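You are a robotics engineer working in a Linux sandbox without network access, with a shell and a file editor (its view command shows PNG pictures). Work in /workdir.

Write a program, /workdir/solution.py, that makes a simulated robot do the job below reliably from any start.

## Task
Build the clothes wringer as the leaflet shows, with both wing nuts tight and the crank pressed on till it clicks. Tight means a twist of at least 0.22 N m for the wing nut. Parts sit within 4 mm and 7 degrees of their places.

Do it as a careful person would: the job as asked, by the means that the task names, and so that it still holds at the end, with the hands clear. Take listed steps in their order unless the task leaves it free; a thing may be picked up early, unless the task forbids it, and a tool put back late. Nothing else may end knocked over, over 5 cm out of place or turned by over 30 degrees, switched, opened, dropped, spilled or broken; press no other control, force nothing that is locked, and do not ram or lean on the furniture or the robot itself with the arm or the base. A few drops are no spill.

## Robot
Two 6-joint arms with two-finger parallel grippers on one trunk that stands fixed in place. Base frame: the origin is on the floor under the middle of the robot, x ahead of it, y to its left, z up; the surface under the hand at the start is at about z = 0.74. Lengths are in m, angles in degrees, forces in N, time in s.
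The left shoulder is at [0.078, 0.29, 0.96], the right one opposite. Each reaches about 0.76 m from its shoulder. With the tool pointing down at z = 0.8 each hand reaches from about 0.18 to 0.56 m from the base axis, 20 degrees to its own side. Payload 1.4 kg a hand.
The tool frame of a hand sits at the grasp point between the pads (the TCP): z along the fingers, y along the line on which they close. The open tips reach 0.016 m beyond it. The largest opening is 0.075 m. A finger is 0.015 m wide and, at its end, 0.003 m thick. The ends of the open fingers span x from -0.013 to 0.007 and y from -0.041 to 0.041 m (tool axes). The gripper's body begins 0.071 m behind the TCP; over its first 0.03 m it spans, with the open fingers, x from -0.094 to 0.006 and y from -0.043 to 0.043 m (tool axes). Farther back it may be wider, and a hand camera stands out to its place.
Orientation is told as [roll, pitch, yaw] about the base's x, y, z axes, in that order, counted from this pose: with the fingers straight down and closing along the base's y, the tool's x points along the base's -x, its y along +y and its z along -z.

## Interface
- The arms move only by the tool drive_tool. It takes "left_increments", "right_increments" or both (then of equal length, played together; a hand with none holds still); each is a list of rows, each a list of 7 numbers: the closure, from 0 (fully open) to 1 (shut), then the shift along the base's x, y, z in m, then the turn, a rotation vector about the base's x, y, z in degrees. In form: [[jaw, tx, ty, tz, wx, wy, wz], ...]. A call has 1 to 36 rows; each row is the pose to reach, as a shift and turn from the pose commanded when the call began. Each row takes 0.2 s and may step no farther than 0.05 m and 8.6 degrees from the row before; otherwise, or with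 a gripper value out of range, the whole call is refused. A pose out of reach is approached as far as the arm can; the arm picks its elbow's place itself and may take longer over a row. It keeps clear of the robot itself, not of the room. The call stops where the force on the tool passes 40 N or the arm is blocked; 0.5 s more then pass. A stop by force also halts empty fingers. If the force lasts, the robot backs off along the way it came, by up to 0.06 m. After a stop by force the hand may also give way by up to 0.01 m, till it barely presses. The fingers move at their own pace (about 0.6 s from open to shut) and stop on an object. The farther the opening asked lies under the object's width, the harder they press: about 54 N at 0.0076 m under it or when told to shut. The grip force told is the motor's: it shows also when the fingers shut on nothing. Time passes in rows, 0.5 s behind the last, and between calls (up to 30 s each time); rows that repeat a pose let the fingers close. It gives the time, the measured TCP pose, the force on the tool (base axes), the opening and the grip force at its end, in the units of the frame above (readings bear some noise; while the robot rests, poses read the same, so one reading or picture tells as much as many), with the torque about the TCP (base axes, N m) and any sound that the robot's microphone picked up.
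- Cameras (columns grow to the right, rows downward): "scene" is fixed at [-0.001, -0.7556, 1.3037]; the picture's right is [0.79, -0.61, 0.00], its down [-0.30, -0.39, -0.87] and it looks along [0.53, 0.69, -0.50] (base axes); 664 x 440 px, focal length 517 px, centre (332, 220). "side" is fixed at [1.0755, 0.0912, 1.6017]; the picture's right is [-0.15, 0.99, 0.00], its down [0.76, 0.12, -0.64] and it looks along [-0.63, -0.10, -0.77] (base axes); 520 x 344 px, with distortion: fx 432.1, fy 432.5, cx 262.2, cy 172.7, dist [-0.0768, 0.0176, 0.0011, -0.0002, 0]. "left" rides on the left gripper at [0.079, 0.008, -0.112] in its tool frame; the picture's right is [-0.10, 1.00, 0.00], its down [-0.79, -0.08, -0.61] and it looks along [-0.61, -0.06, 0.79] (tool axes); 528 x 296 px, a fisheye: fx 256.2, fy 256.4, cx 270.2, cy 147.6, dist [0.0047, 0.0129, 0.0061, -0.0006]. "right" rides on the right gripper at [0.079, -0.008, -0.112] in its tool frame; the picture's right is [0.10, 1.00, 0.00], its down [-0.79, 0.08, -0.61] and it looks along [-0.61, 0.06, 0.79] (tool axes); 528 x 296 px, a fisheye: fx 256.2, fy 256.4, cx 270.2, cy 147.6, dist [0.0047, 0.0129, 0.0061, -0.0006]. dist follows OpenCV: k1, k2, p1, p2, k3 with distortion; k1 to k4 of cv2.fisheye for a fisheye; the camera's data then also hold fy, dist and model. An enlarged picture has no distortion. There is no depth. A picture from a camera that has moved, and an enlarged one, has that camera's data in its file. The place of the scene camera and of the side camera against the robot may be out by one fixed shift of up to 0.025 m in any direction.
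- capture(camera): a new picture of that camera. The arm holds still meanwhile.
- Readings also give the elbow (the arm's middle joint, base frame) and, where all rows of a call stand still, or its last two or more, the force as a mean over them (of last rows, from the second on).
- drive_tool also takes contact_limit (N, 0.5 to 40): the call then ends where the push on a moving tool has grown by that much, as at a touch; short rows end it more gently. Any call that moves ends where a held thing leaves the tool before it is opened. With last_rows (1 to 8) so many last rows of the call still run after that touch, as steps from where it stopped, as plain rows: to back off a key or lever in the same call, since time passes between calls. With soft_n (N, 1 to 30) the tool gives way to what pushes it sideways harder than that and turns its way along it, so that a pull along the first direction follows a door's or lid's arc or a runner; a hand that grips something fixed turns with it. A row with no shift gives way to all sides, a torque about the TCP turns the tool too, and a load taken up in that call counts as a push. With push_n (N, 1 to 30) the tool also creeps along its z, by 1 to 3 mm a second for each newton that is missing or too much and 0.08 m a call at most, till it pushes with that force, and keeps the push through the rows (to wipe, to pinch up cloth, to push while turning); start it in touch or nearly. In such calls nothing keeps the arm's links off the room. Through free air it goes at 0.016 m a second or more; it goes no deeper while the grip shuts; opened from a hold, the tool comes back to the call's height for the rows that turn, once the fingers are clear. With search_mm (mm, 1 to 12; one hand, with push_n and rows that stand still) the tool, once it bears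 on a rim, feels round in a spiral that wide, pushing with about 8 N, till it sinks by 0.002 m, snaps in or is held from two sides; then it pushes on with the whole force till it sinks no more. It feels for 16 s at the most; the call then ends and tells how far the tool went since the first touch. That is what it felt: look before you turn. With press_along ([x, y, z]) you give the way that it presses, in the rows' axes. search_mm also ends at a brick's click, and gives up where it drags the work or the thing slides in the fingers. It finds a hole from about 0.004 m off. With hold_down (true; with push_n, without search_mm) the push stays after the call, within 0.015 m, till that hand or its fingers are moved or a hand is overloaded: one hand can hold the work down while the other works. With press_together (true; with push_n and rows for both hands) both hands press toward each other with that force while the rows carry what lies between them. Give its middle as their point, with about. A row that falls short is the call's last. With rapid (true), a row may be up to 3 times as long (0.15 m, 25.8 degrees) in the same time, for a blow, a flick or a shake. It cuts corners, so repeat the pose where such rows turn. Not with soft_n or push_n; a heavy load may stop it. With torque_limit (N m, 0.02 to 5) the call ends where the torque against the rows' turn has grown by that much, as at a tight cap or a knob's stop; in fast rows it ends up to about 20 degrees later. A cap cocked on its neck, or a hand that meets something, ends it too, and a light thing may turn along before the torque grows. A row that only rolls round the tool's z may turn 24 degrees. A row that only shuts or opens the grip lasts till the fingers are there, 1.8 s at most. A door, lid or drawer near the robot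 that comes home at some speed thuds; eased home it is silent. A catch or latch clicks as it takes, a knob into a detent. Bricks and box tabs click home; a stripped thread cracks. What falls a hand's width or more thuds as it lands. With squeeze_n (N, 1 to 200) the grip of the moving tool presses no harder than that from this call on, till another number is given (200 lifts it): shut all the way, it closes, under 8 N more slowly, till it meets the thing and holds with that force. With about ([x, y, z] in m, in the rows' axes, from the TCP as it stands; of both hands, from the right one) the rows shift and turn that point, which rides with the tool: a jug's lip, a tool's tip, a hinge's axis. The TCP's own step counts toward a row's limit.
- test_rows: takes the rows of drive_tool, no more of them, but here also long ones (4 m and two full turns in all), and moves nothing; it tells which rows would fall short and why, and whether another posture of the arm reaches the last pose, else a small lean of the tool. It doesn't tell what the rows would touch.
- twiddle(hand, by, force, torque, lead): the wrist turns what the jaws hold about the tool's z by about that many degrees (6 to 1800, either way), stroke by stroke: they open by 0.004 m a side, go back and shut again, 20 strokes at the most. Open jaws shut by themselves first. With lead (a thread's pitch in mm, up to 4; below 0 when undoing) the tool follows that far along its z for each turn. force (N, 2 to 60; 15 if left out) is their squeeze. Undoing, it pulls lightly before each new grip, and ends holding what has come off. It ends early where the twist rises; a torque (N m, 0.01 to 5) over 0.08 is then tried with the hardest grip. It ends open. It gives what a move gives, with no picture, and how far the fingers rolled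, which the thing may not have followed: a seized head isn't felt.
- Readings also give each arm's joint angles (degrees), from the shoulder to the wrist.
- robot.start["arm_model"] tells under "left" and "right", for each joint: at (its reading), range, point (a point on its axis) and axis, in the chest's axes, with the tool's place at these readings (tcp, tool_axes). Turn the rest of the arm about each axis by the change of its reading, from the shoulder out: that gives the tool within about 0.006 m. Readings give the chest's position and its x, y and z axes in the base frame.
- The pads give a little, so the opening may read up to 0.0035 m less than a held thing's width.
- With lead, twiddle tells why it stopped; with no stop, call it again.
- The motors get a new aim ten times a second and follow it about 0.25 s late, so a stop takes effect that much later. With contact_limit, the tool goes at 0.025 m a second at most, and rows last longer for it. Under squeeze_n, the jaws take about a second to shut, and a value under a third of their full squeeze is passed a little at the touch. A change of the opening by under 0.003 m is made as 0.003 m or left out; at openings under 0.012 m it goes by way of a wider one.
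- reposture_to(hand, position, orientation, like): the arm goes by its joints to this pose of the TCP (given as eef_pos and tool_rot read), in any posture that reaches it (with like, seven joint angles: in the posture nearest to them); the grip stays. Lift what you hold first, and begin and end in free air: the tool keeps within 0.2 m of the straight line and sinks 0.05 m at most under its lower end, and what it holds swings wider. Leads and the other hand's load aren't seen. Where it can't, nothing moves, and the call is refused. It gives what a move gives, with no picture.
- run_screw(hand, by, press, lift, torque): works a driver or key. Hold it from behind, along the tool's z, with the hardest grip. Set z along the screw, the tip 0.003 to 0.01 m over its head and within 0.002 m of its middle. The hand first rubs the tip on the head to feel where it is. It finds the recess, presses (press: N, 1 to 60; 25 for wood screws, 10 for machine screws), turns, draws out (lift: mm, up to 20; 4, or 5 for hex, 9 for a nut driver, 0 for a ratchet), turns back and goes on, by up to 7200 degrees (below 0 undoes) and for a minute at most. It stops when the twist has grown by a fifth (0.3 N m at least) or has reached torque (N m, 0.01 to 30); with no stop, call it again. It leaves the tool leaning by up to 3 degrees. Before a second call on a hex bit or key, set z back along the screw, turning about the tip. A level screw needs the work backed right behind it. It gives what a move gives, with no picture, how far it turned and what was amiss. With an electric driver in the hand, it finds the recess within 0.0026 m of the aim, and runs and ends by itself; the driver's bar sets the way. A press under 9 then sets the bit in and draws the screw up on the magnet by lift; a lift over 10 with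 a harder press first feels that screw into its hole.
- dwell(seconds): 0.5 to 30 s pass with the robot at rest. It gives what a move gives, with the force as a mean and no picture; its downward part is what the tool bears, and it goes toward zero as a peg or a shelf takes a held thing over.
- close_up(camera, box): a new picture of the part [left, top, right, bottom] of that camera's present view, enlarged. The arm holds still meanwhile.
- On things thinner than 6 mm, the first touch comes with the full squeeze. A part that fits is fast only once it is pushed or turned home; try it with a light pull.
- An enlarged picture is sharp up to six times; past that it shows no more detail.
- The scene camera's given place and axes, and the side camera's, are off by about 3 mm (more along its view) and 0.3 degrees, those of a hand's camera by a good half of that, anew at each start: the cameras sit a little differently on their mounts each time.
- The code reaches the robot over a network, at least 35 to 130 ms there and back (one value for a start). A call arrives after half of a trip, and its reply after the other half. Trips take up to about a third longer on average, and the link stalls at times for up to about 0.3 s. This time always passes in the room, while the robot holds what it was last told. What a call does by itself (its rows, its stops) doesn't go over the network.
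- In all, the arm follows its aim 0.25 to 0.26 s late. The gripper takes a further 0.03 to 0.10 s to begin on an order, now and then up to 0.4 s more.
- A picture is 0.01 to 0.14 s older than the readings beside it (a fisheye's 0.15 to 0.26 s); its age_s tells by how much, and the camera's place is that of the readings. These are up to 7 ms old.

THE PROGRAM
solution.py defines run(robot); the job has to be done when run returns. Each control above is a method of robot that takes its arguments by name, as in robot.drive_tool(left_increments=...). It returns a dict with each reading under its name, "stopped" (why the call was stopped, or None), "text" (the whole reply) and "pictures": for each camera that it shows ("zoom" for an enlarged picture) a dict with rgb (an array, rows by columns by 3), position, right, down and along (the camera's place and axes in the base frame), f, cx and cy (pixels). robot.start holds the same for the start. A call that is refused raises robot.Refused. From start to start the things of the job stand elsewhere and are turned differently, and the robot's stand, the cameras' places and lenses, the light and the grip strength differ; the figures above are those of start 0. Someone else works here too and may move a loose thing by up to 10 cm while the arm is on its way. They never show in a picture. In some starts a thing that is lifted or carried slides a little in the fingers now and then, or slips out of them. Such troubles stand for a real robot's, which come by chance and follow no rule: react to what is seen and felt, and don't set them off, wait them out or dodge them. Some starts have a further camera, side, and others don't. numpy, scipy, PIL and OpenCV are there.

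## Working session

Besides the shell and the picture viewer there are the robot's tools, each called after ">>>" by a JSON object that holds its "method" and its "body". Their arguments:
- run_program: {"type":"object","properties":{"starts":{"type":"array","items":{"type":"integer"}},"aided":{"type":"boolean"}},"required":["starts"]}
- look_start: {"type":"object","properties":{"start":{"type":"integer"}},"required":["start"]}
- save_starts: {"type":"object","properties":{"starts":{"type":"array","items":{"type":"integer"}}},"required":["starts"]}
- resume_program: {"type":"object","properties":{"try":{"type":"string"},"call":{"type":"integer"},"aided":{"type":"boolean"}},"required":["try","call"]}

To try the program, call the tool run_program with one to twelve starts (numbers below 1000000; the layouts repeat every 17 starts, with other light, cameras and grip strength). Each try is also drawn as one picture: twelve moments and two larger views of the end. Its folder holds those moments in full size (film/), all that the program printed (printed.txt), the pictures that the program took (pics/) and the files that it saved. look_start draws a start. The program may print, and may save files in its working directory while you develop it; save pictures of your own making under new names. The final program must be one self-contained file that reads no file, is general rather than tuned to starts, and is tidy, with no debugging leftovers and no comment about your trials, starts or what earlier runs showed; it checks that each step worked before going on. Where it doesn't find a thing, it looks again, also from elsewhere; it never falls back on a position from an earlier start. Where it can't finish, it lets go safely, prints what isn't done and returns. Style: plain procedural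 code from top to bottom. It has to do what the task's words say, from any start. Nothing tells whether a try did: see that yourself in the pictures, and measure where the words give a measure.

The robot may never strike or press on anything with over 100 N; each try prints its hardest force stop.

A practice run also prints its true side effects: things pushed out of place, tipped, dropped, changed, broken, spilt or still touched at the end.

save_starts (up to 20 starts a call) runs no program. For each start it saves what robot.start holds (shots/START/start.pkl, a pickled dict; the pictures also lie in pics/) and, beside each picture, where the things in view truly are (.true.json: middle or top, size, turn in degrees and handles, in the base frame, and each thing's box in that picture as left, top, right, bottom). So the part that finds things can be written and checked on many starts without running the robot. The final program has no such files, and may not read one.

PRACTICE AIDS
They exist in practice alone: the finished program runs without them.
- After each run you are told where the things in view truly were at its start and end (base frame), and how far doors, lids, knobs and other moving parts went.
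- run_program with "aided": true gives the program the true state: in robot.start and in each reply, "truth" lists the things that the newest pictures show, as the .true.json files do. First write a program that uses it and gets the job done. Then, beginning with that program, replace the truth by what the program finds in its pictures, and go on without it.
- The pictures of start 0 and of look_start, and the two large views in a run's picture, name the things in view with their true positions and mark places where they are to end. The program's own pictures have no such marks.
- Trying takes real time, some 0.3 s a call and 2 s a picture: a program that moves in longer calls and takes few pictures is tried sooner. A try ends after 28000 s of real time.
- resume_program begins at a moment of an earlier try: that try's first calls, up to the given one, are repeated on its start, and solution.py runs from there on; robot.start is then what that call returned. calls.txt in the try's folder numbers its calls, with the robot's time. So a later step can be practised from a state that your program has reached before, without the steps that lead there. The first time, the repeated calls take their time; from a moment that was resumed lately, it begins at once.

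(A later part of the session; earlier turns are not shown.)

```bash
cd /workdir; cat src/65_search.py src/70_survey.py
```

```text
# ---------------------------------------------------------------- finding things on the table

UPRIGHT = np.eye(3)
NUT_ON_ITS_SIDE = [rot(X, 90) @ rot(Z, roll) for roll in (19, -19)]
BOARD = 8 * MM
PLANKS = ('bridge', 'feed board')
LARGE_PARTS = ('drip pan', 'grey roller', 'cream roller', 'crank', *PLANKS)
SMALL_PARTS = ('bottom bearing', 'tall bearing', 'pinned bearing', 'spring', 'wing nut')
TINTS = {'drip pan': (0.55, 0, 0.02), 'grey roller': (0.22, -0.02, 0), 'cream roller': (0.55, 0.03, 0.05),
         'crank': (0, 0.55, 0.1), 'bridge': (0, 0.45, 0.1), 'feed board': (0.3, 0.17, 0.3)}


def turned(rotations, first, last, step):
    return [rot(Z, yaw) @ rotation for rotation in rotations for yaw in np.arange(first, last, step)]


def ways_to_lie(kind, toppled=False):
    """The rotations in which a kind of part may be found."""
    if kind == 'spring':
        return turned([UPRIGHT], 0, 360, 90) + turned([rot(X, lean) @ rot(Z, spin) for lean in (90, 58) for spin in (0, 120, 240)], 0, 360, 15)
    if kind == 'wing nut':
        return turned([UPRIGHT] + toppled * [rot(X, 180)], 0, 180, 12) + turned(NUT_ON_ITS_SIDE + toppled * [rot(X, 112)], 0, 360, 12)
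    if kind == 'crank':
        return turned([rot(Y, -90)] + toppled * [rot(Y, 90)], 0, 360, 10)
    if 'bearing' in kind:
        standing = turned([UPRIGHT], 0, 180, 12)
        leaning = [rot(Y, lean) @ rotation for lean in (20, -20) for rotation in standing]
        return standing + leaning + toppled * turned([rot(X, 180), rot(X, 90), rot(Y, 90)], 0, 360, 12)
    if kind == 'parts board':
        return turned([UPRIGHT], -3 - 9 * toppled, 4 + 9 * toppled, 3)
    return turned([UPRIGHT], 0, 360, 4) if toppled else turned([UPRIGHT, rot(Z, 180)][:1 + (kind == 'grey roller')], 82, 99, 4)


def resting(kind, rotation, point, level):
    """The pose of a part that is turned so and rests at that level, its middle over the point."""
    model = FRAME if kind == 'frame' else MODELS[kind]
    middle = rotation @ model.centre
    return pose((point[0] - middle[0], point[1] - middle[1], level - (model.corners @ rotation[2]).min()), rotation)


def masked_responses(view, shrink, known):
    """The edge maps of the view, blank at known bodies; of large ones, on which parts may lie, only at their edges."""
    maps = responses(view, shrink).copy()
    mask = np.zeros(maps.shape[1:], np.uint8)
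    for model, place in list(known) + view.screens:
        if model.size > 0.1:
            pixels = project(view, apply(place, model.points[visible_edges(view, model, place, most=3000)]))
            mask[tuple((pixels[:, ::-1] / shrink).astype(int).T)] = 1
        for corners in model.pieces if model.size <= 0.1 else ():
            points = apply(place, corners)
            if apply(inverse(view.pose), points)[:, 2].min() > 0.02:
                cv2.fillConvexPoly(mask, cv2.convexHull(((project(view, points) + 0.5) / shrink).astype(np.int32)), 1)
    mask = cv2.dilate(mask, np.ones((2 * round(4 / shrink) + 1,) * 2))
    mask[[0, -1]] = mask[:, [0, -1]] = 1
    maps[:, mask > 0] = 0.1
    return maps


def scan(view, maps, shrink, model, place, offsets):
    """The best of the offsets from a pose for the model's edges, as (score, pose)."""
    index = visible_edges(view, model, place, most=120, anywhere=True)
    index = index[np.searchsorted(np.cumsum(model.lengths[index]), np.linspace(0.005, 0.995, 90) * model.lengths[index].sum())]
    points = apply(place, model.points[index])
    normals = edge_pixels(view, points, model.tangents[index] @ place[:3, :3].T)[1]
    ways = np.round(np.arctan2(normals[:, 1], normals[:, 0]) * 8 / np.pi).astype(int) % 8
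    points = apply(inverse(view.pose), points).astype(np.float32)
    for some, kept in ((slice(2, None, 5), len(offsets) // 12 + 1), (slice(None), 1)):
        x, y, z = points[some].T[:, None] + (offsets @ view.pose[:3, :3]).astype(np.float32).T[:, :, None]
        scale = np.float32(view.f / shrink) / np.maximum(z, 0.02)
        rows = (y * scale + (view.cy / shrink + 0.5)).astype(np.int32).clip(0, maps.shape[1] - 1)
        columns = (x * scale + (view.cx / shrink + 0.5)).astype(np.int32).clip(0, maps.shape[2] - 1)
        scores = maps[ways[some], rows, columns].mean(1)
        offsets, best = offsets[np.argsort(-scores)[:kept]], scores.max()
    return best, shifted(place, offsets[0])


def candidates(view, kind, rotations, level, low, high, known=(), count=6):
    """The likeliest poses of a kind of thing whose middle lies between two corners of the table's plane."""
    model = FRAME if kind == 'frame' else MODELS[kind]
    step, tile = (4 * MM, 0.12) if model.size > 0.1 else (1.6 * MM, 0.05)
    depth = np.linalg.norm(np.r_[(np.array(low) + high) / 2, level] - view.pose[:3, 3])
    shrink = int(np.clip(round(0.7 * step * view.f / depth), 1, 6))
    maps = masked_responses(view, shrink, known)
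    steps = np.arange(-tile / 2, tile / 2, step)
    offsets = block(steps, steps, (0,))
    found = []
    for centre in block(*(np.arange(a + tile / 2, b + tile / 2, tile) for a, b in zip(low, high)), (level,)):
        if in_picture(view, project(view, centre), -0.4 * tile * view.f / depth):
            found += [scan(view, maps, shrink, model, resting(kind, rotation, centre, level), offsets) for rotation in rotations]
    chosen = []
    for score, place in sorted(found, key=lambda entry: -entry[0]):
        alike = sum(np.linalg.norm(apply(place, model.centre) - apply(other, model.centre)) < 0.012 for other in chosen)
        if alike < 2 and len(chosen) < count:
            chosen.append(place)
    return chosen


def on_level(view, pixel, level):
    """The point at that height which a pixel shows."""
    ray = view.pose[:3, :3] @ ((pixel[0] - view.cx) / view.f, (pixel[1] - view.cy) / view.f, 1)
    return view.pose[:3, 3] + ray * (level - view.pose[2, 3]) / min(ray[2], -0.05)


def busy_spots(view, known, level):
    """The points at a level around which edges gather that no known body explains, the busiest first."""
    scale = view.f / np.linalg.norm(on_level(view, np.array(view.rgb.shape[1::-1]) / 2, level) - view.pose[:3, 3]) / 2
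    maps = np.array([cv2.GaussianBlur(layer, (0, 0), 7 * MM * scale) for layer in masked_responses(view, 2, known)])
    busy = np.sort(maps, axis=0)[2:6].mean(0)
    rows, columns = np.nonzero((busy > 0.125) & (busy >= cv2.dilate(busy, np.ones((int(0.02 * scale) | 1,) * 2))))
    return [on_level(view, (2 * columns[k], 2 * rows[k]), level) for k in np.argsort(-busy[rows, columns])[:12]]


def holes_seen(view, model, place):
    """Evidence from whether a plank's holes look dark; its straight edges alone could be those of any board."""
    evidence = 0.0
    for hole in model.holes:
        points = apply(place, np.vstack([hole, hole + block((-5, 5), (-5, 5), (0,)) * MM]))
        pixels = project(view, points)
        if in_picture(view, pixels).all() and not screened(view.screens, view.pose[:3, 3], points).any():
            inside, *around = (view.tones[round(row), round(column)].mean() for column, row in pixels)
            evidence += 100 * (np.clip(min(around) - inside, 0, 0.5) - 0.25)
    return evidence


def tint_seen(view, kind, place, known):
    """Evidence from a large part's colour: how much lighter than the picture it is, and how much redder and yellower than grey."""
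    line = block((0,), (-25, -35, -45), (-54.5,)) if kind == 'crank' else block((0,), range(-80, 81, 20), (5,))
    points = apply(place, line * MM)
    pixels = project(view, points)
    pixels = pixels[in_picture(view, pixels) & ~screened(known + view.screens, view.pose[:3, 3], points)]
    if kind not in TINTS or not len(pixels):
        return 0.0
    red, green, blue = np.median([view.tones[round(row), round(column)] for column, row in pixels], axis=0)
    miss = np.array([green - np.median(view.tones[::8, ::8, 1]), red - green, green - blue]) - TINTS[kind]
    return max(30 - np.linalg.norm(miss * (160, 120 if kind in ('crank', 'bridge') else 250, 250)), -60)


def weigh(views, kind, place, known, in_line=True):
    """Fits a supposed part to the views, one after the other, and sums up the evidence for it.

    In line means that the pose already matches the first view.
    """
    model = MODELS[kind]
    spread = spread_of(5 * MM, (6, 6, 8)) if model.size < 0.1 else spread_of((8 * MM, 8 * MM, 2 * MM), (0.5, 0.5, 2))
    find = SimpleNamespace(kind=kind, evidence=0.0, score=0.0, sightings=0)
    for view in views:
        slack, pivot = spread + spread_of(1.5 * MM, 0.5), apply(place, model.centre)
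        if in_line and view is views[0]:
            fit = refine([view], [(model, place)], pivot, slack, (8, 6, 4, 3), known)
        else:
            fit = register(view, (model, place), pivot, slack + spread_of(model.size / 60, 0), known, tries=2)
        if fit.count > 12:
            find.evidence += (fit.count * (fit.score - 0.4) + holes_seen(view, model, fit.motion @ place)
                              + tint_seen(view, kind, fit.motion @ place, known))
            if fit.score > GOOD_FIT:
                place, spread = fit.motion @ place, inverse(inverse(slack) + fit.information)
                find.score, find.sightings = max(find.score, fit.score), find.sightings + 1
        if not find.sightings:
            break
    find.place, find.middle = place, apply(place, model.centre)
    return find


def lacking(kind):
    return 1 + (kind in SMALL_PARTS or kind == 'feed board') - sum(thing.kind == kind for thing in cell.things)


def overlap(first, second):
    """Whether one of two bodies has matter deep within the other's bounds."""
    for (model, place), (other, other_place) in ((first, second), (second, first)):
        cores = apply(inverse(other_place) @ place, 0.7 * model.outline + 0.3 * model.centre)
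        if (distances(other, cores, 0.0) < -1.5 * MM).mean() > 0.02 or np.linalg.norm(cores.mean(0) - other.centre) < 0.012:
            return True
    return False


def accept(finds):
    """Takes the best find at each place for true, as far as such parts are lacking."""
    taken = parts_known() + cell.fixtures
    for find in sorted(finds, key=lambda find: -find.evidence):
        body = MODELS[find.kind], find.place
        sure = (find.evidence > 12 and find.score > 0.52) if find.kind in SMALL_PARTS else (find.evidence > 50 and find.score > 0.62)
        if sure and not any(overlap(body, other) for other in taken):
            taken.append(body)
            if lacking(find.kind):
                cell.things.append(make_thing(find.kind, find.place))


def with_rollers_paired(finds):
    """The rollers differ in little but their lightness, so of the finds of both only the best pair is kept."""
    greys, creams = ([find for find in finds if find.kind == kind and find.score > 0.62] for kind in ('grey roller', 'cream roller'))
    pairs = [[grey, cream] for grey in greys for cream in creams if np.linalg.norm(grey.middle - cream.middle) > 0.04]
    best = max(pairs, key=lambda pair: sum(max(find.evidence, 0) for find in pair), default=greys + creams)
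    return best + [find for find in finds if 'roller' not in find.kind]


def parts_known(but=None):
    return bodies_of(thing for thing in cell.things if thing.kind != 'parts board' and thing is not but)


def find_large_parts(areas, kinds, reach, toppled=False):
    """Looks within reach of the middles of some areas, a list of (middle, views).

    The planks come last: when other parts are known, their straight edges mislead less.
    """
    for some in ([kind for kind in kinds if kind not in PLANKS], [kind for kind in kinds if kind in PLANKS]):
        known, finds = parts_known(), []
        for kind in filter(lacking, some):
            level = cell.table + BOARD * (0 if kind == 'parts board' else 1 + (kind in PLANKS))
            for middle, views in areas:
                finds += [weigh([view] + [other for other in views if other is not view], kind, place, known)
                          for view in views for place in candidates(view, kind, ways_to_lie(kind, toppled), level,
                                                                    middle[:2] - reach, middle[:2] + reach, known)]
        accept(with_rollers_paired(finds))


def find_small_parts(views, kinds, toppled=False):
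    known, finds = parts_known(), []
    steps = np.arange(-15, 16, 1.5) * MM
    for view in views:
        maps = masked_responses(view, 3, known)
        for spot in busy_spots(view, known, cell.table + 0.02) if any(map(lacking, kinds)) else ():
            if any(find.score > 0.62 and find.sightings > 1 and np.linalg.norm(find.middle - spot) < 0.02 for find in finds):
                continue
            for kind in filter(lacking, kinds):
                scans = [scan(view, maps, 3, MODELS[kind], resting(kind, rotation, spot, cell.table + 0.006), block(steps, steps, (0,)))
                         for rotation in ways_to_lie(kind, toppled)]
                finds += [weigh([view] + [other for other in views if other is not view], kind, place, known)
                          for score, place in sorted(scans, key=lambda entry: -entry[0])[:3] if score > (0.24 if kind == 'spring' else 0.3)]
    accept(finds)


def frame_in(view, yaws):
    """The best pose and score of the frame in a view of the whole table."""
    places = candidates(view, 'frame', turned([UPRIGHT], *yaws), cell.table, (0.25, -0.36), (0.85, 0.36))
    fits = [refine([view], [(FRAME, place)], apply(place, FRAME.centre), spread_of(0.015, (0.3, 0.3, 4)), (6, 4, 3))
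            for place in places]
    return max(((fit.motion @ place, fit.score) for fit, place in zip(fits, places)), key=lambda entry: entry[1])


def in_frame(*point):
    return apply(cell.frame.pose, point)


def sight_frame(arm, bearing, leans=(50, 60, 40)):
    """Measures the frame, and with it the arm, from a good way off."""
    middle = in_frame(0, 0.04 * arm.side, 0.09)
    bearings = 180 - arm.side * (bearing + np.array([0, -15, 15, -30]))
    return look_from(arm, middle, 0.36, directions(leans, bearings)) and observe(snap(arm, middle, 0.17), cell.frame, 25)


def find_frame():
    """Finds the frame roughly with a fixed camera, then exactly with both hands' cameras."""
    cell.frame = make_thing('frame', np.eye(4))
    cameras = [name for name in ('scene', 'side') if name in cell.robot.start['pictures']]
    for camera, yaws in [('scene', (-18, 19, 6))] + [(name, (-90, 90, 6)) for name in cameras]:
        height, width = cell.robot.start['pictures'][camera]['rgb'].shape[:2]
        view = make_view(cell.robot.close_up(camera=camera, box=[0, 0, width, height])['pictures']['zoom'])
        place, score = frame_in(view, yaws)
        if score > 0.5:
            put_frame(place, 0.025)
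            cell.things = [cell.frame]
        for arm in cell.arms:
            park(arm)
        if score > 0.5 and all([calibrate(arm) for arm in cell.arms]):
            cell.table = cell.frame.pose[2, 3]
            cell.fixtures.append((LEAFLET, cell.frame.pose))
            return
    raise RuntimeError('the frame was not found')


def regain_frame():
    """Measures the frame from afar, and finds it anew if it has been moved."""
    for arm in sorted(cell.arms, key=lambda arm: len(held_by(arm))):
        for bearing in (30, 0):
            if look_from(arm, in_frame(0, 0, 0.09), 0.42, directions((45, 55, 35), 180 - arm.side * (bearing + np.array([0, -15, 15])))):
                view = snap(arm, in_frame(0, 0, 0.09), 0.24)
                if observe(view, cell.frame, 14):
                    return
                place, score = frame_in(view, (yaw_of(cell.frame.pose) - 24, yaw_of(cell.frame.pose) + 25, 6))
                believed = cell.frame.pose
                put_frame(place, 6 * MM)
                if observe(view, cell.frame, 14):
                    return
                cell.frame.pose = believed
        park(arm)
    raise RuntimeError('the frame was not found again')


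def put_frame(place, doubt):
    cell.frame.pose = pose((*place[:2, 3], cell.table), rot(Z, yaw_of(place)))
    set_doubt(FRAME_ERRORS, spread_of((doubt, doubt, doubt / 8), (0.05, 0.05, 1)))


def yaw_of(place):
    return np.degrees(np.arctan2(place[1, 0], place[0, 0]))


def calibrate(arm):
    set_jaws(arm, OPENING)
    find_fingers(arm)
    seen = sum(sight_frame(arm, bearing) for bearing in (50, 5))
    park(arm)
    return seen > 0


def views_of(arm, point, distance, radius, leans, bearing):
    """A list with one view of a point from above, or an empty one if the camera can't get there."""
    if not look_from(arm, point, distance, directions(leans, 180 - arm.side * (bearing + np.array([0, -20, 20, -45, 45, 80])))):
        return []
    view = snap(arm, point, radius)
    observe(view, cell.frame, 8)
    return [view]


def survey():
    """Finds the loose parts, which are laid out beside the frame and before it."""
    beside, before = [], []
    for arm in cell.arms:
        beside.append(views_of(arm, in_frame(-0.08, 0.31 * arm.side, 0.02), 0.47, 0.25, (35, 45, 25), 10)
                      + views_of(arm, in_frame(-0.17, 0.29 * arm.side, 0.02), 0.34, 0.17, (20, 30, 10), -10))
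        before += views_of(arm, in_frame(-0.17, 0.12 * arm.side, 0.02), 0.3, 0.115, (20, 30, 10), 30)
        before += views_of(arm, in_frame(-0.17, 0, 0.02), 0.3, 0.115, (30, 20, 40), 50)
        park(arm)
    for view in sum(beside, before):
        update_view(view)
    find_large_parts([(in_frame(-0.165, 0, 0), before)], ['parts board'], 0.06)
    for board in cell.things[1:]:
        board.pose = resting(board.kind, rot(Z, yaw_of(board.pose)), middle_of(board), cell.table)
    find_large_parts([(in_frame(-0.07, 0.32 * arm.side, 0), views) for arm, views in zip(cell.arms, beside)], LARGE_PARTS, 0.17)
    find_small_parts(before, SMALL_PARTS)
    cell.last_seen = in_frame(-0.17, 0, 0)
    search(cell.last_seen)


def forget_gone(views):
    """Forgets the loose parts that the views should show but don't."""
    for thing in held_by(None):
        if thing.kind in SMALL_PARTS + LARGE_PARTS:
            others = bodies_of(other for other in cell.things if other is not thing)
            middle = apply(thing.pose, thing.model.centre)
            showing = [view for view in views if in_picture(view, project(view, middle), 60)
                       and not screened(others + view.screens, view.pose[:3, 3], middle[None])[0]]
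            if len(showing) > 1 and not any(weigh([view], thing.kind, thing.pose, others, False).sightings for view in showing):
                forget(thing)


def forget(thing):
    cell.things = [other for other in cell.things if other is not thing]
    cell.subject = None


def search(near):
    """Looks for the parts that are lacking, from a point outward, over all the table in reach."""
    spots = block(np.arange(0.27, 0.7, 0.14), np.arange(-0.56, 0.6, 0.16), (cell.table + 0.02,))
    spots = spots[np.argsort(np.linalg.norm(spots - near, axis=1))]
    for spot in [np.r_[near[:2], cell.table + 0.02], *spots]:
        small, large = (list(filter(lacking, kinds)) for kinds in (SMALL_PARTS, LARGE_PARTS))
        if not small + large:
            break
        arm = min(cell.arms, key=lambda arm: np.linalg.norm(arm.foot - spot) + len(held_by(arm)))
        park(other_arm(arm))
        distance, radius = (0.3, 0.125) if small else (0.42, 0.23)
        views = views_of(arm, spot, distance, radius, (20, 30, 10, 45), -10) + views_of(arm, spot, distance, radius, (35, 45, 25), 50)
        forget_gone(views)
        for toppled in (False, True):
            find_small_parts(views, SMALL_PARTS, toppled)
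        find_large_parts([(spot, views)], LARGE_PARTS, 0.17, True)
```

```bash
cd /workdir; cat src/40_arms.py src/50_motion.py
```

```text
# ---------------------------------------------------------------- the arms and what is known of the cell

cell = SimpleNamespace()

OPENING = 0.075
TOOL_DOWN = np.diag([-1.0, 1.0, -1.0])
LINKS = ((0, 0, 0), (0.02, 0, 0), (0, 0, 0.264), (0, 0, 0.2524), (0, 0, 0.0738), (0, 0, 0.1665))
AXES = (Z, Y, Y, Y, -X, Z)
TCP_ASIDE = 0.044
JOINT_LOW = np.array([-120, -85, 4, -74, -82, -118])
JOINT_HIGH = np.array([120, 115, 158, 101, 82, 118])
LAG = np.array([0.28, 0.75, 0.45, 0.25, 0.48, 0.38])
PLAY = 0.15
STIFFNESS = np.radians([70, 65, 45, 20, 10, 12])
MIDDLING = np.array([0, 25, 80, 45, 0, 0])


def link_poses(arm, joints):
    """The poses of the arm's foot and its six links, for one posture or many; the last is the tool's."""
    poses = [pose(arm.foot + 0 * joints[..., :3])]
    for link, axis, angle in zip(LINKS, AXES, joints.T):
        poses.append(poses[-1] @ pose(link, rot(axis, angle)))
    return poses[:-1] + [poses[-1] @ pose(TCP_ASIDE * X)]


def tool_at(arm, joints):
    return link_poses(arm, joints)[-1]


def joints_for(arm, tools):
    """The joint angles for one or many tool poses; out of reach, the elbow's angle is negative."""
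    x, z = tools[..., :3, 0], tools[..., :3, 2]
    centre = tools[..., :3, 3] - TCP_ASIDE * x - LINKS[5][2] * z - arm.foot
    heading = np.arctan2(centre[..., 1], centre[..., 0])
    out = np.stack([np.cos(heading), np.sin(heading), 0 * heading], -1)
    swing = np.arcsin((z * np.cross(Z, out)).sum(-1).clip(-1, 1))
    pitch = np.arctan2((z * out).sum(-1), z[..., 2]) % (2 * np.pi)
    reach = (centre * out).sum(-1) - LINKS[1][0] - LINKS[4][2] * np.sin(pitch)
    height = centre[..., 2] - LINKS[4][2] * np.cos(pitch)
    upper, fore = LINKS[2][2], LINKS[3][2]
    bend = (reach ** 2 + height ** 2 - upper ** 2 - fore ** 2) / (2 * upper * fore)
    elbow = np.where(bend < 1, np.arccos(bend.clip(-1, 1)), 1 - bend)
    shoulder = np.arctan2(reach, height) - np.arctan2(fore * np.sin(elbow), upper + fore * np.cos(elbow))
    unrolled = np.cos(pitch)[..., None] * out - np.sin(pitch)[..., None] * Z
    roll = np.arctan2((x * np.cross(z, unrolled)).sum(-1), (x * unrolled).sum(-1))
    return np.degrees(np.stack([heading, shoulder, elbow, pitch - shoulder - elbow, swing, roll], -1))


def leeway(joints):
    """Degrees to the nearest joint limit; near a stretched elbow they count less."""
    room = np.minimum(joints - JOINT_LOW, JOINT_HIGH - joints)
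    return np.minimum(room.min(-1), (joints[..., 2] - 14) / 2)


def tool_pose(position, tilt=0, yaw=0, roll=0):
    """A tool pose that points down, rolled about itself, tilted away from the robot and then turned."""
    return pose(position, rot(Z, yaw) @ rot(Y, -tilt) @ rot(Z, roll) @ TOOL_DOWN)


def take_readings(reply):
    cell.sounds += reply['text'].partition('heard:')[2].partition('\n')[0]
    for arm in cell.arms:
        angles = Rotation.from_euler('xyz', reply[arm.name + '_tool_rot'], degrees=True)
        arm.reading = pose(reply[arm.name + '_eef_pos'], angles.as_matrix() @ TOOL_DOWN)
        arm.joints = joints_for(arm, arm.reading)
        arm.width = reply[arm.name + '_gripper_width']
        arm.force = np.array(reply[arm.name + '_wrist_force'])
        arm.torque = np.array(reply[arm.name + '_torque'])


def other_arm(arm):
    return cell.arms[arm is cell.arms[0]]


# The motors' readings miss the true poses. A Kalman filter learns a small twist of every link of both arms
# from the pictures. It also holds the errors of the frame's pose and of the subject, the part in work.

ARM_ERRORS = 59
FRAME_ERRORS = slice(2 * ARM_ERRORS, 2 * ARM_ERRORS + 6)
SUBJECT_ERRORS = slice(2 * ARM_ERRORS + 6, 2 * ARM_ERRORS + 12)
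LOCAL_DOUBT = np.r_[[1.2 * MM] * 3, [np.radians(0.25)] * 3]


def arm_doubts():
    """The sizes expected of the links' twists, of the joints' sag and play and of what these leave unexplained."""
    twists = [np.r_[[2 * MM] * 3, np.radians((0.5 if link < 4 else 1.5) + 1.5 * np.abs(axis))]
              for link, axis in enumerate((0 * Z, *AXES))]
    return np.r_[np.concatenate(twists), np.radians([0.2, 0.2, 0.5, 0.5, 0.5] + [PLAY] * 6), LOCAL_DOUBT]


def carried(place, point):
    """Turns a twist in the axes of a pose into the shift of a point and the turn, in base axes."""
    axes = place[..., :3, :3]
    return np.block([[axes, np.cross(axes, (point - place[..., :3, 3])[..., None], axis=-2)], [0 * axes, axes]])


def error_effects(arm, joints, point):
    """How each of the arm's errors shifts a point that rides with the tool, and turns the tool."""
    links = link_poses(arm, joints)
    effects = [carried(link, point) for link in links]
    origins = np.array([link[..., :3, 3] for link in links])
    hinges = np.stack([effect[..., 3:] @ axis for effect, axis in zip(effects[1:], AXES)], -1)
    masses = ((1.4, origins[2:4].mean(0)), (1.0, origins[3:5].mean(0)), (1.2, origins[5:].mean(0)))
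    for joint in range(1, 6):
        load = sum(mass * np.cross(centre - origins[joint + 1], -9.8 * Z) for mass, centre in masses[min(joint - 1, 2):])
        effects.append(hinges[..., [joint]] * (load * hinges[..., 3:, joint]).sum(-1)[..., None, None])
    return np.concatenate(effects + [hinges * arm.play, carried(pose(origins[6]), point)], -1)


def true_pose(arm, reading=None):
    reading = arm.reading if reading is None else reading
    error = error_effects(arm, joints_for(arm, reading), reading[..., :3, 3]) @ cell.errors[arm.errors]
    return moved(reading, error[..., :3], np.degrees(error[..., 3:]))


def reading_for(arm, true):
    reading = true
    for _ in range(4):
        reading = moved(reading, *difference(true, true_pose(arm, reading)))
    return reading


def postures_for(arm, trues):
    """The joint angles for many true poses, roughly: the arm's errors are taken for mere offsets of its joints."""
    return joints_for(arm, trues) + MIDDLING - joints_for(arm, true_pose(arm, tool_at(arm, MIDDLING)))


def age_errors():
    """The unexplained part of an arm's error fades as the arm leaves the posture where it was seen."""
    for arm in cell.arms:
        kept = np.exp(-np.linalg.norm(arm.joints - arm.seen_joints) / 100 - 0.02)
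        local = np.arange(arm.errors.stop - 6, arm.errors.stop)
        cell.errors[local] *= kept
        cell.doubt[local] *= kept
        cell.doubt[:, local] *= kept
        cell.doubt[local, local] += (1 - kept ** 2) * LOCAL_DOUBT ** 2
        arm.seen_joints = arm.joints


def set_doubt(errors, spread):
    cell.doubt[errors] = cell.doubt[:, errors] = 0
    cell.doubt[errors, errors] = spread


def make_thing(kind, place, holder=None):
    """A part's pose is kept relative to its holder: an arm, the frame, or none for a loose part.

    Home is where it last lay, borne the weight (N) with which it hangs on a hand.
    """
    return SimpleNamespace(kind=kind, model=FRAME if kind == 'frame' else MODELS[kind], pose=place, holder=holder,
                           home=place, borne=0.0, spins=np.zeros(len(COILS)))


def place_of(thing):
    if thing.holder is None:
        return thing.pose
    return (cell.frame.pose if thing.holder is cell.frame else true_pose(thing.holder)) @ thing.pose


def hand_over(thing, holder):
    """Keeps the thing where it is, but relative to another holder."""
    place = place_of(thing)
    thing.pose, thing.holder = np.eye(4), holder
    thing.pose = inverse(place_of(thing)) @ place


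def held_by(holder):
    return [thing for thing in cell.things if thing.holder is holder]


def bodies_of(things):
    return [(thing.model, place_of(thing)) for thing in things]


def gripper(width):
    return [(FINGERS[side], pose(side * width / 2 * Y)) for side in (1, -1)] + [(HAND, np.eye(4)), (CAMERA, np.eye(4))]


def arm_bodies(arm, tool=None, width=None):
    """The gripper, the wrist and the forearm, as they are or as they would be at a true pose."""
    links = link_poses(arm, arm.joints if tool is None else postures_for(arm, tool))
    tool, width = (true_pose(arm), arm.width) if tool is None else (tool, width)
    return [(model, tool @ offset) for model, offset in gripper(width)] + [(WRIST, links[4]), (FOREARM, links[3])]


def set_up(robot):
    cell.robot = robot
    cell.arms = [SimpleNamespace(name=name, side=side, foot=np.array([0.06, 0.3 * side, 0]) + robot.start['chest position'],
                                 errors=slice(number * ARM_ERRORS, (number + 1) * ARM_ERRORS), sag=np.zeros(6),
                                 play=np.zeros(6), thrusts=[], tried=[])
                 for number, (name, side) in enumerate((('left', 1), ('right', -1)))]
    cell.sounds = ''
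    take_readings(robot.start)
    for arm in cell.arms:
        arm.lens = robot.start['pictures'][arm.name]
        arm.mount = inverse(arm.reading) @ make_view(arm.lens).pose
        arm.command = arm.sent = arm.reading
        arm.opening, arm.seen_joints = min(arm.width, OPENING), arm.joints
    cell.doubt = np.diag(np.r_[arm_doubts(), arm_doubts(), np.zeros(12)] ** 2)
    cell.errors = np.zeros(len(cell.doubt))
    cell.frame, cell.subject, cell.things, cell.fixtures = None, None, [], [(STAND, np.eye(4))]
    cell.table = 0.74


# ---------------------------------------------------------------- moving

def follow_play(arm, commands):
    """Keeps track of the side of its play on which each joint will lie after these commands."""
    motor = arm.joints
    for joints in joints_for(arm, np.array(commands)) - arm.sag:
        step = motor.clip(joints - LAG - 0.1, joints + LAG + 0.1) - motor
        motor, arm.play = motor + step, (arm.play + step / PLAY).clip(-1, 1)


def yielding(arm, joints, points, force):
    """By how many degrees the soft joints give way, in each of many postures, when a point of the hand pushes with a force."""
    links = link_poses(arm, joints)
    links[6] = links[6] @ pose(-TCP_ASIDE * X)
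    torques = [(link[:, :3, :3] @ axis * np.cross(points - link[:, :3, 3], force)).sum(1) for link, axis in zip(links[1:], AXES)]
    return np.transpose(torques) / STIFFNESS


def braced(arm, commands):
    """The commands, changed by as much as the joints give way under the load that the hand bears or is to exert."""
    tools = np.array(commands)
    joints = joints_for(arm, tools)
    loads = [(apply(thing.pose, thing.model.centre), thing.borne * Z) for thing in held_by(arm)] + arm.thrusts
    joints = joints + sum(yielding(arm, joints, apply(tools, point[None])[:, 0], force) for point, force in loads)
    return list(tool_at(arm, joints.clip(JOINT_LOW - 1, JOINT_HIGH + 1)))


def drive(arm, commands, pace=0.04, **options):
    """Leads the arm through commanded poses, at most pace (m) a row. Returns why it was stopped, if it was."""
    follow_play(arm, commands)
    path, corners = [], braced(arm, commands)
    for start, end in zip([arm.sent] + corners, corners):
        length, angle = gap(start, end)
        count = int(max(length / pace, angle / min(7.5, 400 * pace))) + 1
        path += [blend(start, end, step / count) for step in range(1, count + 1)]
    while path:
        count = next((n for n, place in enumerate(path) if n == 36 or gap(place, arm.sent)[1] > 95), len(path))
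        closure = float(np.clip(1 - arm.opening / OPENING, 0, 1))
        rows = [[closure, *np.concatenate(difference(place, arm.sent)).tolist()] for place in path[:count]]
        reply = cell.robot.drive_tool(**{arm.name + '_increments': rows}, **options)
        take_readings(reply)
        if reply['stopped']:
            for either in cell.arms:
                either.command, either.sent, either.thrusts = either.reading, either.reading, []
            return reply['stopped']
        if 'out of reach' in reply['text']:
            arm.command = tool_at(arm, arm.joints + arm.sag)
            arm.sent = braced(arm, [arm.command])[0]
            return 'a pose was out of reach'
        arm.sent, path = path[count - 1], path[count:]
    arm.command = commands[-1]
    return None


def drive_freely(arm, commands, pace=0.04):
    stopped = drive(arm, commands, pace)
    if stopped:
        raise RuntimeError(f'the {arm.name} arm was stopped: {stopped}')


def set_jaws(arm, opening, **options):
    arm.opening = min(opening, OPENING)
    drive(arm, [arm.command], **options)


def joint_line(start, end, step=5):
    return np.linspace(start, end, int(np.abs(end - start).max() / step) + 2)[1:]


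def leading(arm, postures):
    """Commands that lead each joint by its sag and by the lag that its friction gives, and the joints' last ways."""
    ways = np.zeros(6)
    last, commands = arm.joints, []
    lead = joints_for(arm, arm.command) - arm.joints
    for joints in postures:
        moving = np.abs(joints - last) > 0.15
        ways, last = np.where(moving, np.sign(joints - last), ways), np.where(moving, joints, last)
        commands.append(tool_at(arm, joints + np.where(ways == 0, lead, arm.sag + ways * LAG)))
    return commands, ways


def learn_sag(arm, missed):
    """Takes over most of what the joints missed, but little of a miss so wide that something must have been in the way."""
    arm.sag = arm.sag + 0.7 * missed / max(1, gap(tool_at(arm, arm.joints + missed), arm.reading)[0] / 0.008, np.abs(missed).max() / 5)


def limit_sag(arm):
    """A large sag only holds for the posture in which it was learnt."""
    arm.sag = arm.sag / max(1, np.abs(arm.sag).max())


def follow(arm, postures, pace=0.04):
    """Moves through joint postures in free air."""
    commands, ways = leading(arm, postures)
    drive_freely(arm, commands + commands[-1:], pace)
    if gap(arm.reading, tool_at(arm, postures[-1]))[0] > 0.02:
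        relax(arm)
        raise RuntimeError(f'the {arm.name} arm fell short of its goal')
    learn_sag(arm, np.abs(ways) * (postures[-1] - arm.joints))


def glide(arm, *targets, pace=0.02):
    """Moves the tool along straight lines through true poses."""
    start, postures = arm.reading, []
    for target in targets:
        end = reading_for(arm, target)
        length, angle = gap(start, end)
        count = int(max(length / pace, angle / 6)) + 1
        postures += [joints_for(arm, blend(start, end, step / count)) for step in range(1, count + 1)]
        start = end
    follow(arm, postures, 1.5 * pace)


def work(arm, targets, pace=0.04, **options):
    """Moves the tool through true poses while it is in touch with something. Returns why it was stopped, if it was."""
    return drive(arm, leading(arm, [joints_for(arm, reading_for(arm, target)) for target in targets])[0], pace, **options)


def relax(arm):
    """Takes the push off the tool where it stands."""
    arm.thrusts = []
    limit_sag(arm)
    drive(arm, [tool_at(arm, arm.joints + arm.sag)] * 2, 0.01)


def settle(arm, target, way=-Z, run_up=0.014):
    """Brings the tool to a true pose with a slow run-up along the way.

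    The joints stick, slip and have play. They only come to rest alike if they always arrive from the same side.
    """
    wanted = reading_for(arm, target)
    run = joints_for(arm, wanted) - joints_for(arm, shifted(wanted, -run_up * way))
    ways = np.where(np.abs(run) > 0.1, np.sign(run), (1, 1, 1, 1, -1, -1))
    play, arm.play = arm.play, ways
    joints = joints_for(arm, reading_for(arm, target))
    arm.play = play
    run = ways * np.maximum(np.abs(run), 2 * PLAY + 0.25)
    aim = joints + arm.sag + ways * LAG
    start = aim - run - 2 * ways * LAG
    drive_freely(arm, [tool_at(arm, posture) for posture in (start, start, *(aim - share * run for share in (0.7, 0.45, 0.25, 0.1, 0, 0)))])
    learn_sag(arm, joints - arm.joints)


def surroundings(arm, but=()):
    """The bodies that the arm must keep clear of."""
    things = [thing for thing in cell.things if thing.holder is not arm and not any(thing is other for other in but)]
    return bodies_of(things) + cell.fixtures + arm_bodies(other_arm(arm))


def height_of(movers, places):
    """The height of the movers' lowest corner at each place."""
    corners = np.vstack([apply(offset, model.corners) for model, offset in movers])
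    return (places[:, 2, :3] @ corners.T).min(1) + places[:, 2, 3]


def room_along(arm, postures, width=None):
    """The clearance of the arm, with what it holds, at each of the postures."""
    links = link_poses(arm, np.array(postures))
    tools = true_pose(arm, links[6])
    movers = gripper(arm.width if width is None else width) + [(thing.model, thing.pose) for thing in held_by(arm)]
    obstacles = surroundings(arm)
    cap = 0.025
    return np.minimum.reduce([clearance(movers, tools, obstacles, cap), height_of(movers, tools) - cell.table - 8 * MM,
                              clearance([(WRIST, np.eye(4))], links[4], obstacles, cap),
                              clearance([(FOREARM, np.eye(4))], links[3], arm_bodies(other_arm(arm)), cap)])


def wind_out(arm, reading):
    """Postures that lead from a pose toward the open space before the robot, each step to where there is most room."""
    steps, run = 0.016 * unit(np.delete(block(*[(-1, 0, 1)] * 3), 13, axis=0)), []
    way = unit((0.27, reading[1, 3] / 2 + 0.1 * arm.side, 1.1) - reading[:3, 3])
    for _ in range(20):
        postures = joints_for(arm, shifted(reading, steps))
        merits = 10 * np.log(room_along(arm, postures).clip(0, 0.02) + 2 * MM) + leeway(postures).clip(None, 3) + 250 * steps @ way
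        reading = shifted(reading, steps[merits.argmax()])
        run.append(postures[merits.argmax()])
    return np.array(run)


def ways_off(arm, reading, winding):
    """Runs of postures that lead from a pose into more open space: straight, upward after a step aside, or winding."""
    back = -reading[:3, 2]
    homeward = unit((arm.foot - reading[:3, 3]) * (1, 1, 0))
    shifts = (0.04 * Z, 0.05 * back, 0.1 * Z, 0.07 * (Z + homeward), 0.11 * back, 0.18 * Z, 0.05 * Z - 0.12 * X,
              0.1 * Z - 0.18 * X, 0.15 * Z + 0.1 * homeward, 0.25 * Z + 0.1 * homeward, 0.12 * Z + 0.2 * homeward)
    paths = [np.outer((0.25, 0.5, 0.75, 1), shift) for shift in shifts]
    paths += [step + np.outer((0, 0.05, 0.1, 0.15), Z) for step in (0.03 * X, -0.03 * X, 0.04 * back)]
    runs = [joints_for(arm, shifted(reading, path)) for path in paths]
    if winding:
        wound = wind_out(arm, reading)
        runs += [wound[:count] for count in (4, 8, 14, 20)]
    return [[]] + [list(run) for run in runs if leeway(run).min() > -3]


def route(arm, goal, worst=150):
    """The joint postures of a short and roomy way to a true pose, or None if all ways are worse than allowed."""
    start, end = arm.joints, joints_for(arm, reading_for(arm, goal))
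    if leeway(end) < -4:
        return None
    ends = tool_at(arm, np.array([start, end]))
    tight = room_along(arm, [start, end])
    marks = np.array([(0, 0, 0), (0.05, 0, -0.06), (-0.05, 0.04, -0.06)])

    def lines(corners):
        return np.vstack([joint_line(a, b, 2.0) for a, b in zip(corners, corners[1:])])

    def length(corners):
        return np.abs(np.diff(corners, axis=0)[:, :4]).max(1).sum()

    def narrowness(corners, every=1):
        """A cost for passing near things, other than by leaving or entering the two ends."""
        if len(corners) == 1:
            return 0.0
        postures = lines(corners)[::-every]
        away = np.linalg.norm(apply(tool_at(arm, postures), marks)[:, None] - apply(ends, marks), axis=3).max(2)
        room = room_along(arm, postures)
        least = room[room < (np.minimum(tight, 0.012) - 2.5 * MM + np.maximum(0.12 * away, 0.3 * away - 0.006)).min(1)].min(initial=0.02)
        return 1 / max(least + 2 * MM, 1e-9) - 1 / 0.022

    outs = [(run, narrowness(run)) for run in ([start] + run for run in ways_off(arm, ends[0], worst > 200))]
    ins = [(run, narrowness(run)) for run in (run[::-1] + [end] for run in ways_off(arm, ends[1], worst > 200))]
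    plans = []
    for out, leaving in outs:
        for into, entering in ins:
            middle = (out[-1] + into[0]) / 2
            raised = np.r_[middle[0], -15, 80, 85, middle[4:]]
            for via in ([], [(middle + raised) / 2], [raised]):
                plans.append((length(out + via + into) + leaving + entering + 10 * len(via), out, via, into))
    best, limit = None, length([start, end]) + worst
    for cost, out, via, into in sorted(plans, key=lambda plan: plan[0]):
        crossing = [out[-1], *via, into[0]]
        if cost < limit and cost + narrowness(crossing, 6) < limit and cost + narrowness(crossing) < limit:
            best, limit = out + via + into, cost + narrowness(crossing)
    return None if best is None else lines(best)


def travel(arm, goal, postures=None):
    """Moves along a route, the slower the less room it has."""
    for worst in (90, 1500):
        postures = route(arm, goal, worst) if postures is None else postures
    if postures is None:
        raise RuntimeError(f'no clear way for the {arm.name} arm')
    limit_sag(arm)
    postures = np.vstack([arm.joints, postures])
    points = tool_at(arm, postures)
    steps = np.array([max(length / 0.035, angle / 6.5) for length, angle in map(gap, points, points[1:])])
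    room = minimum_filter1d(room_along(arm, postures), 4)[1:]
    times = np.r_[0, np.cumsum(steps / np.interp(room, (0.003, 0.012, 0.024), (0.16, 0.33, 1)))]
    moments = np.linspace(0, times[-1], int(times[-1]) + 2)[1:]
    follow(arm, np.column_stack([np.interp(moments, times, column) for column in postures.T]), 0.048)


def rest_pose(arm):
    return tool_pose((0.27, 0.42 * arm.side, 1.05), 20, 25 * arm.side)


def park(arm):
    """Brings the arm to its rest, and before it the other one if that is in the way."""
    if gap(true_pose(arm), rest_pose(arm))[0] > 0.04:
        postures = route(arm, rest_pose(arm), 120)
        postures = route(arm, rest_pose(arm), 300) if postures is None else postures
        if postures is None and gap(true_pose(other_arm(arm)), rest_pose(other_arm(arm)))[0] > 0.04:
            travel(other_arm(arm), rest_pose(other_arm(arm)))
        travel(arm, rest_pose(arm), postures)
```

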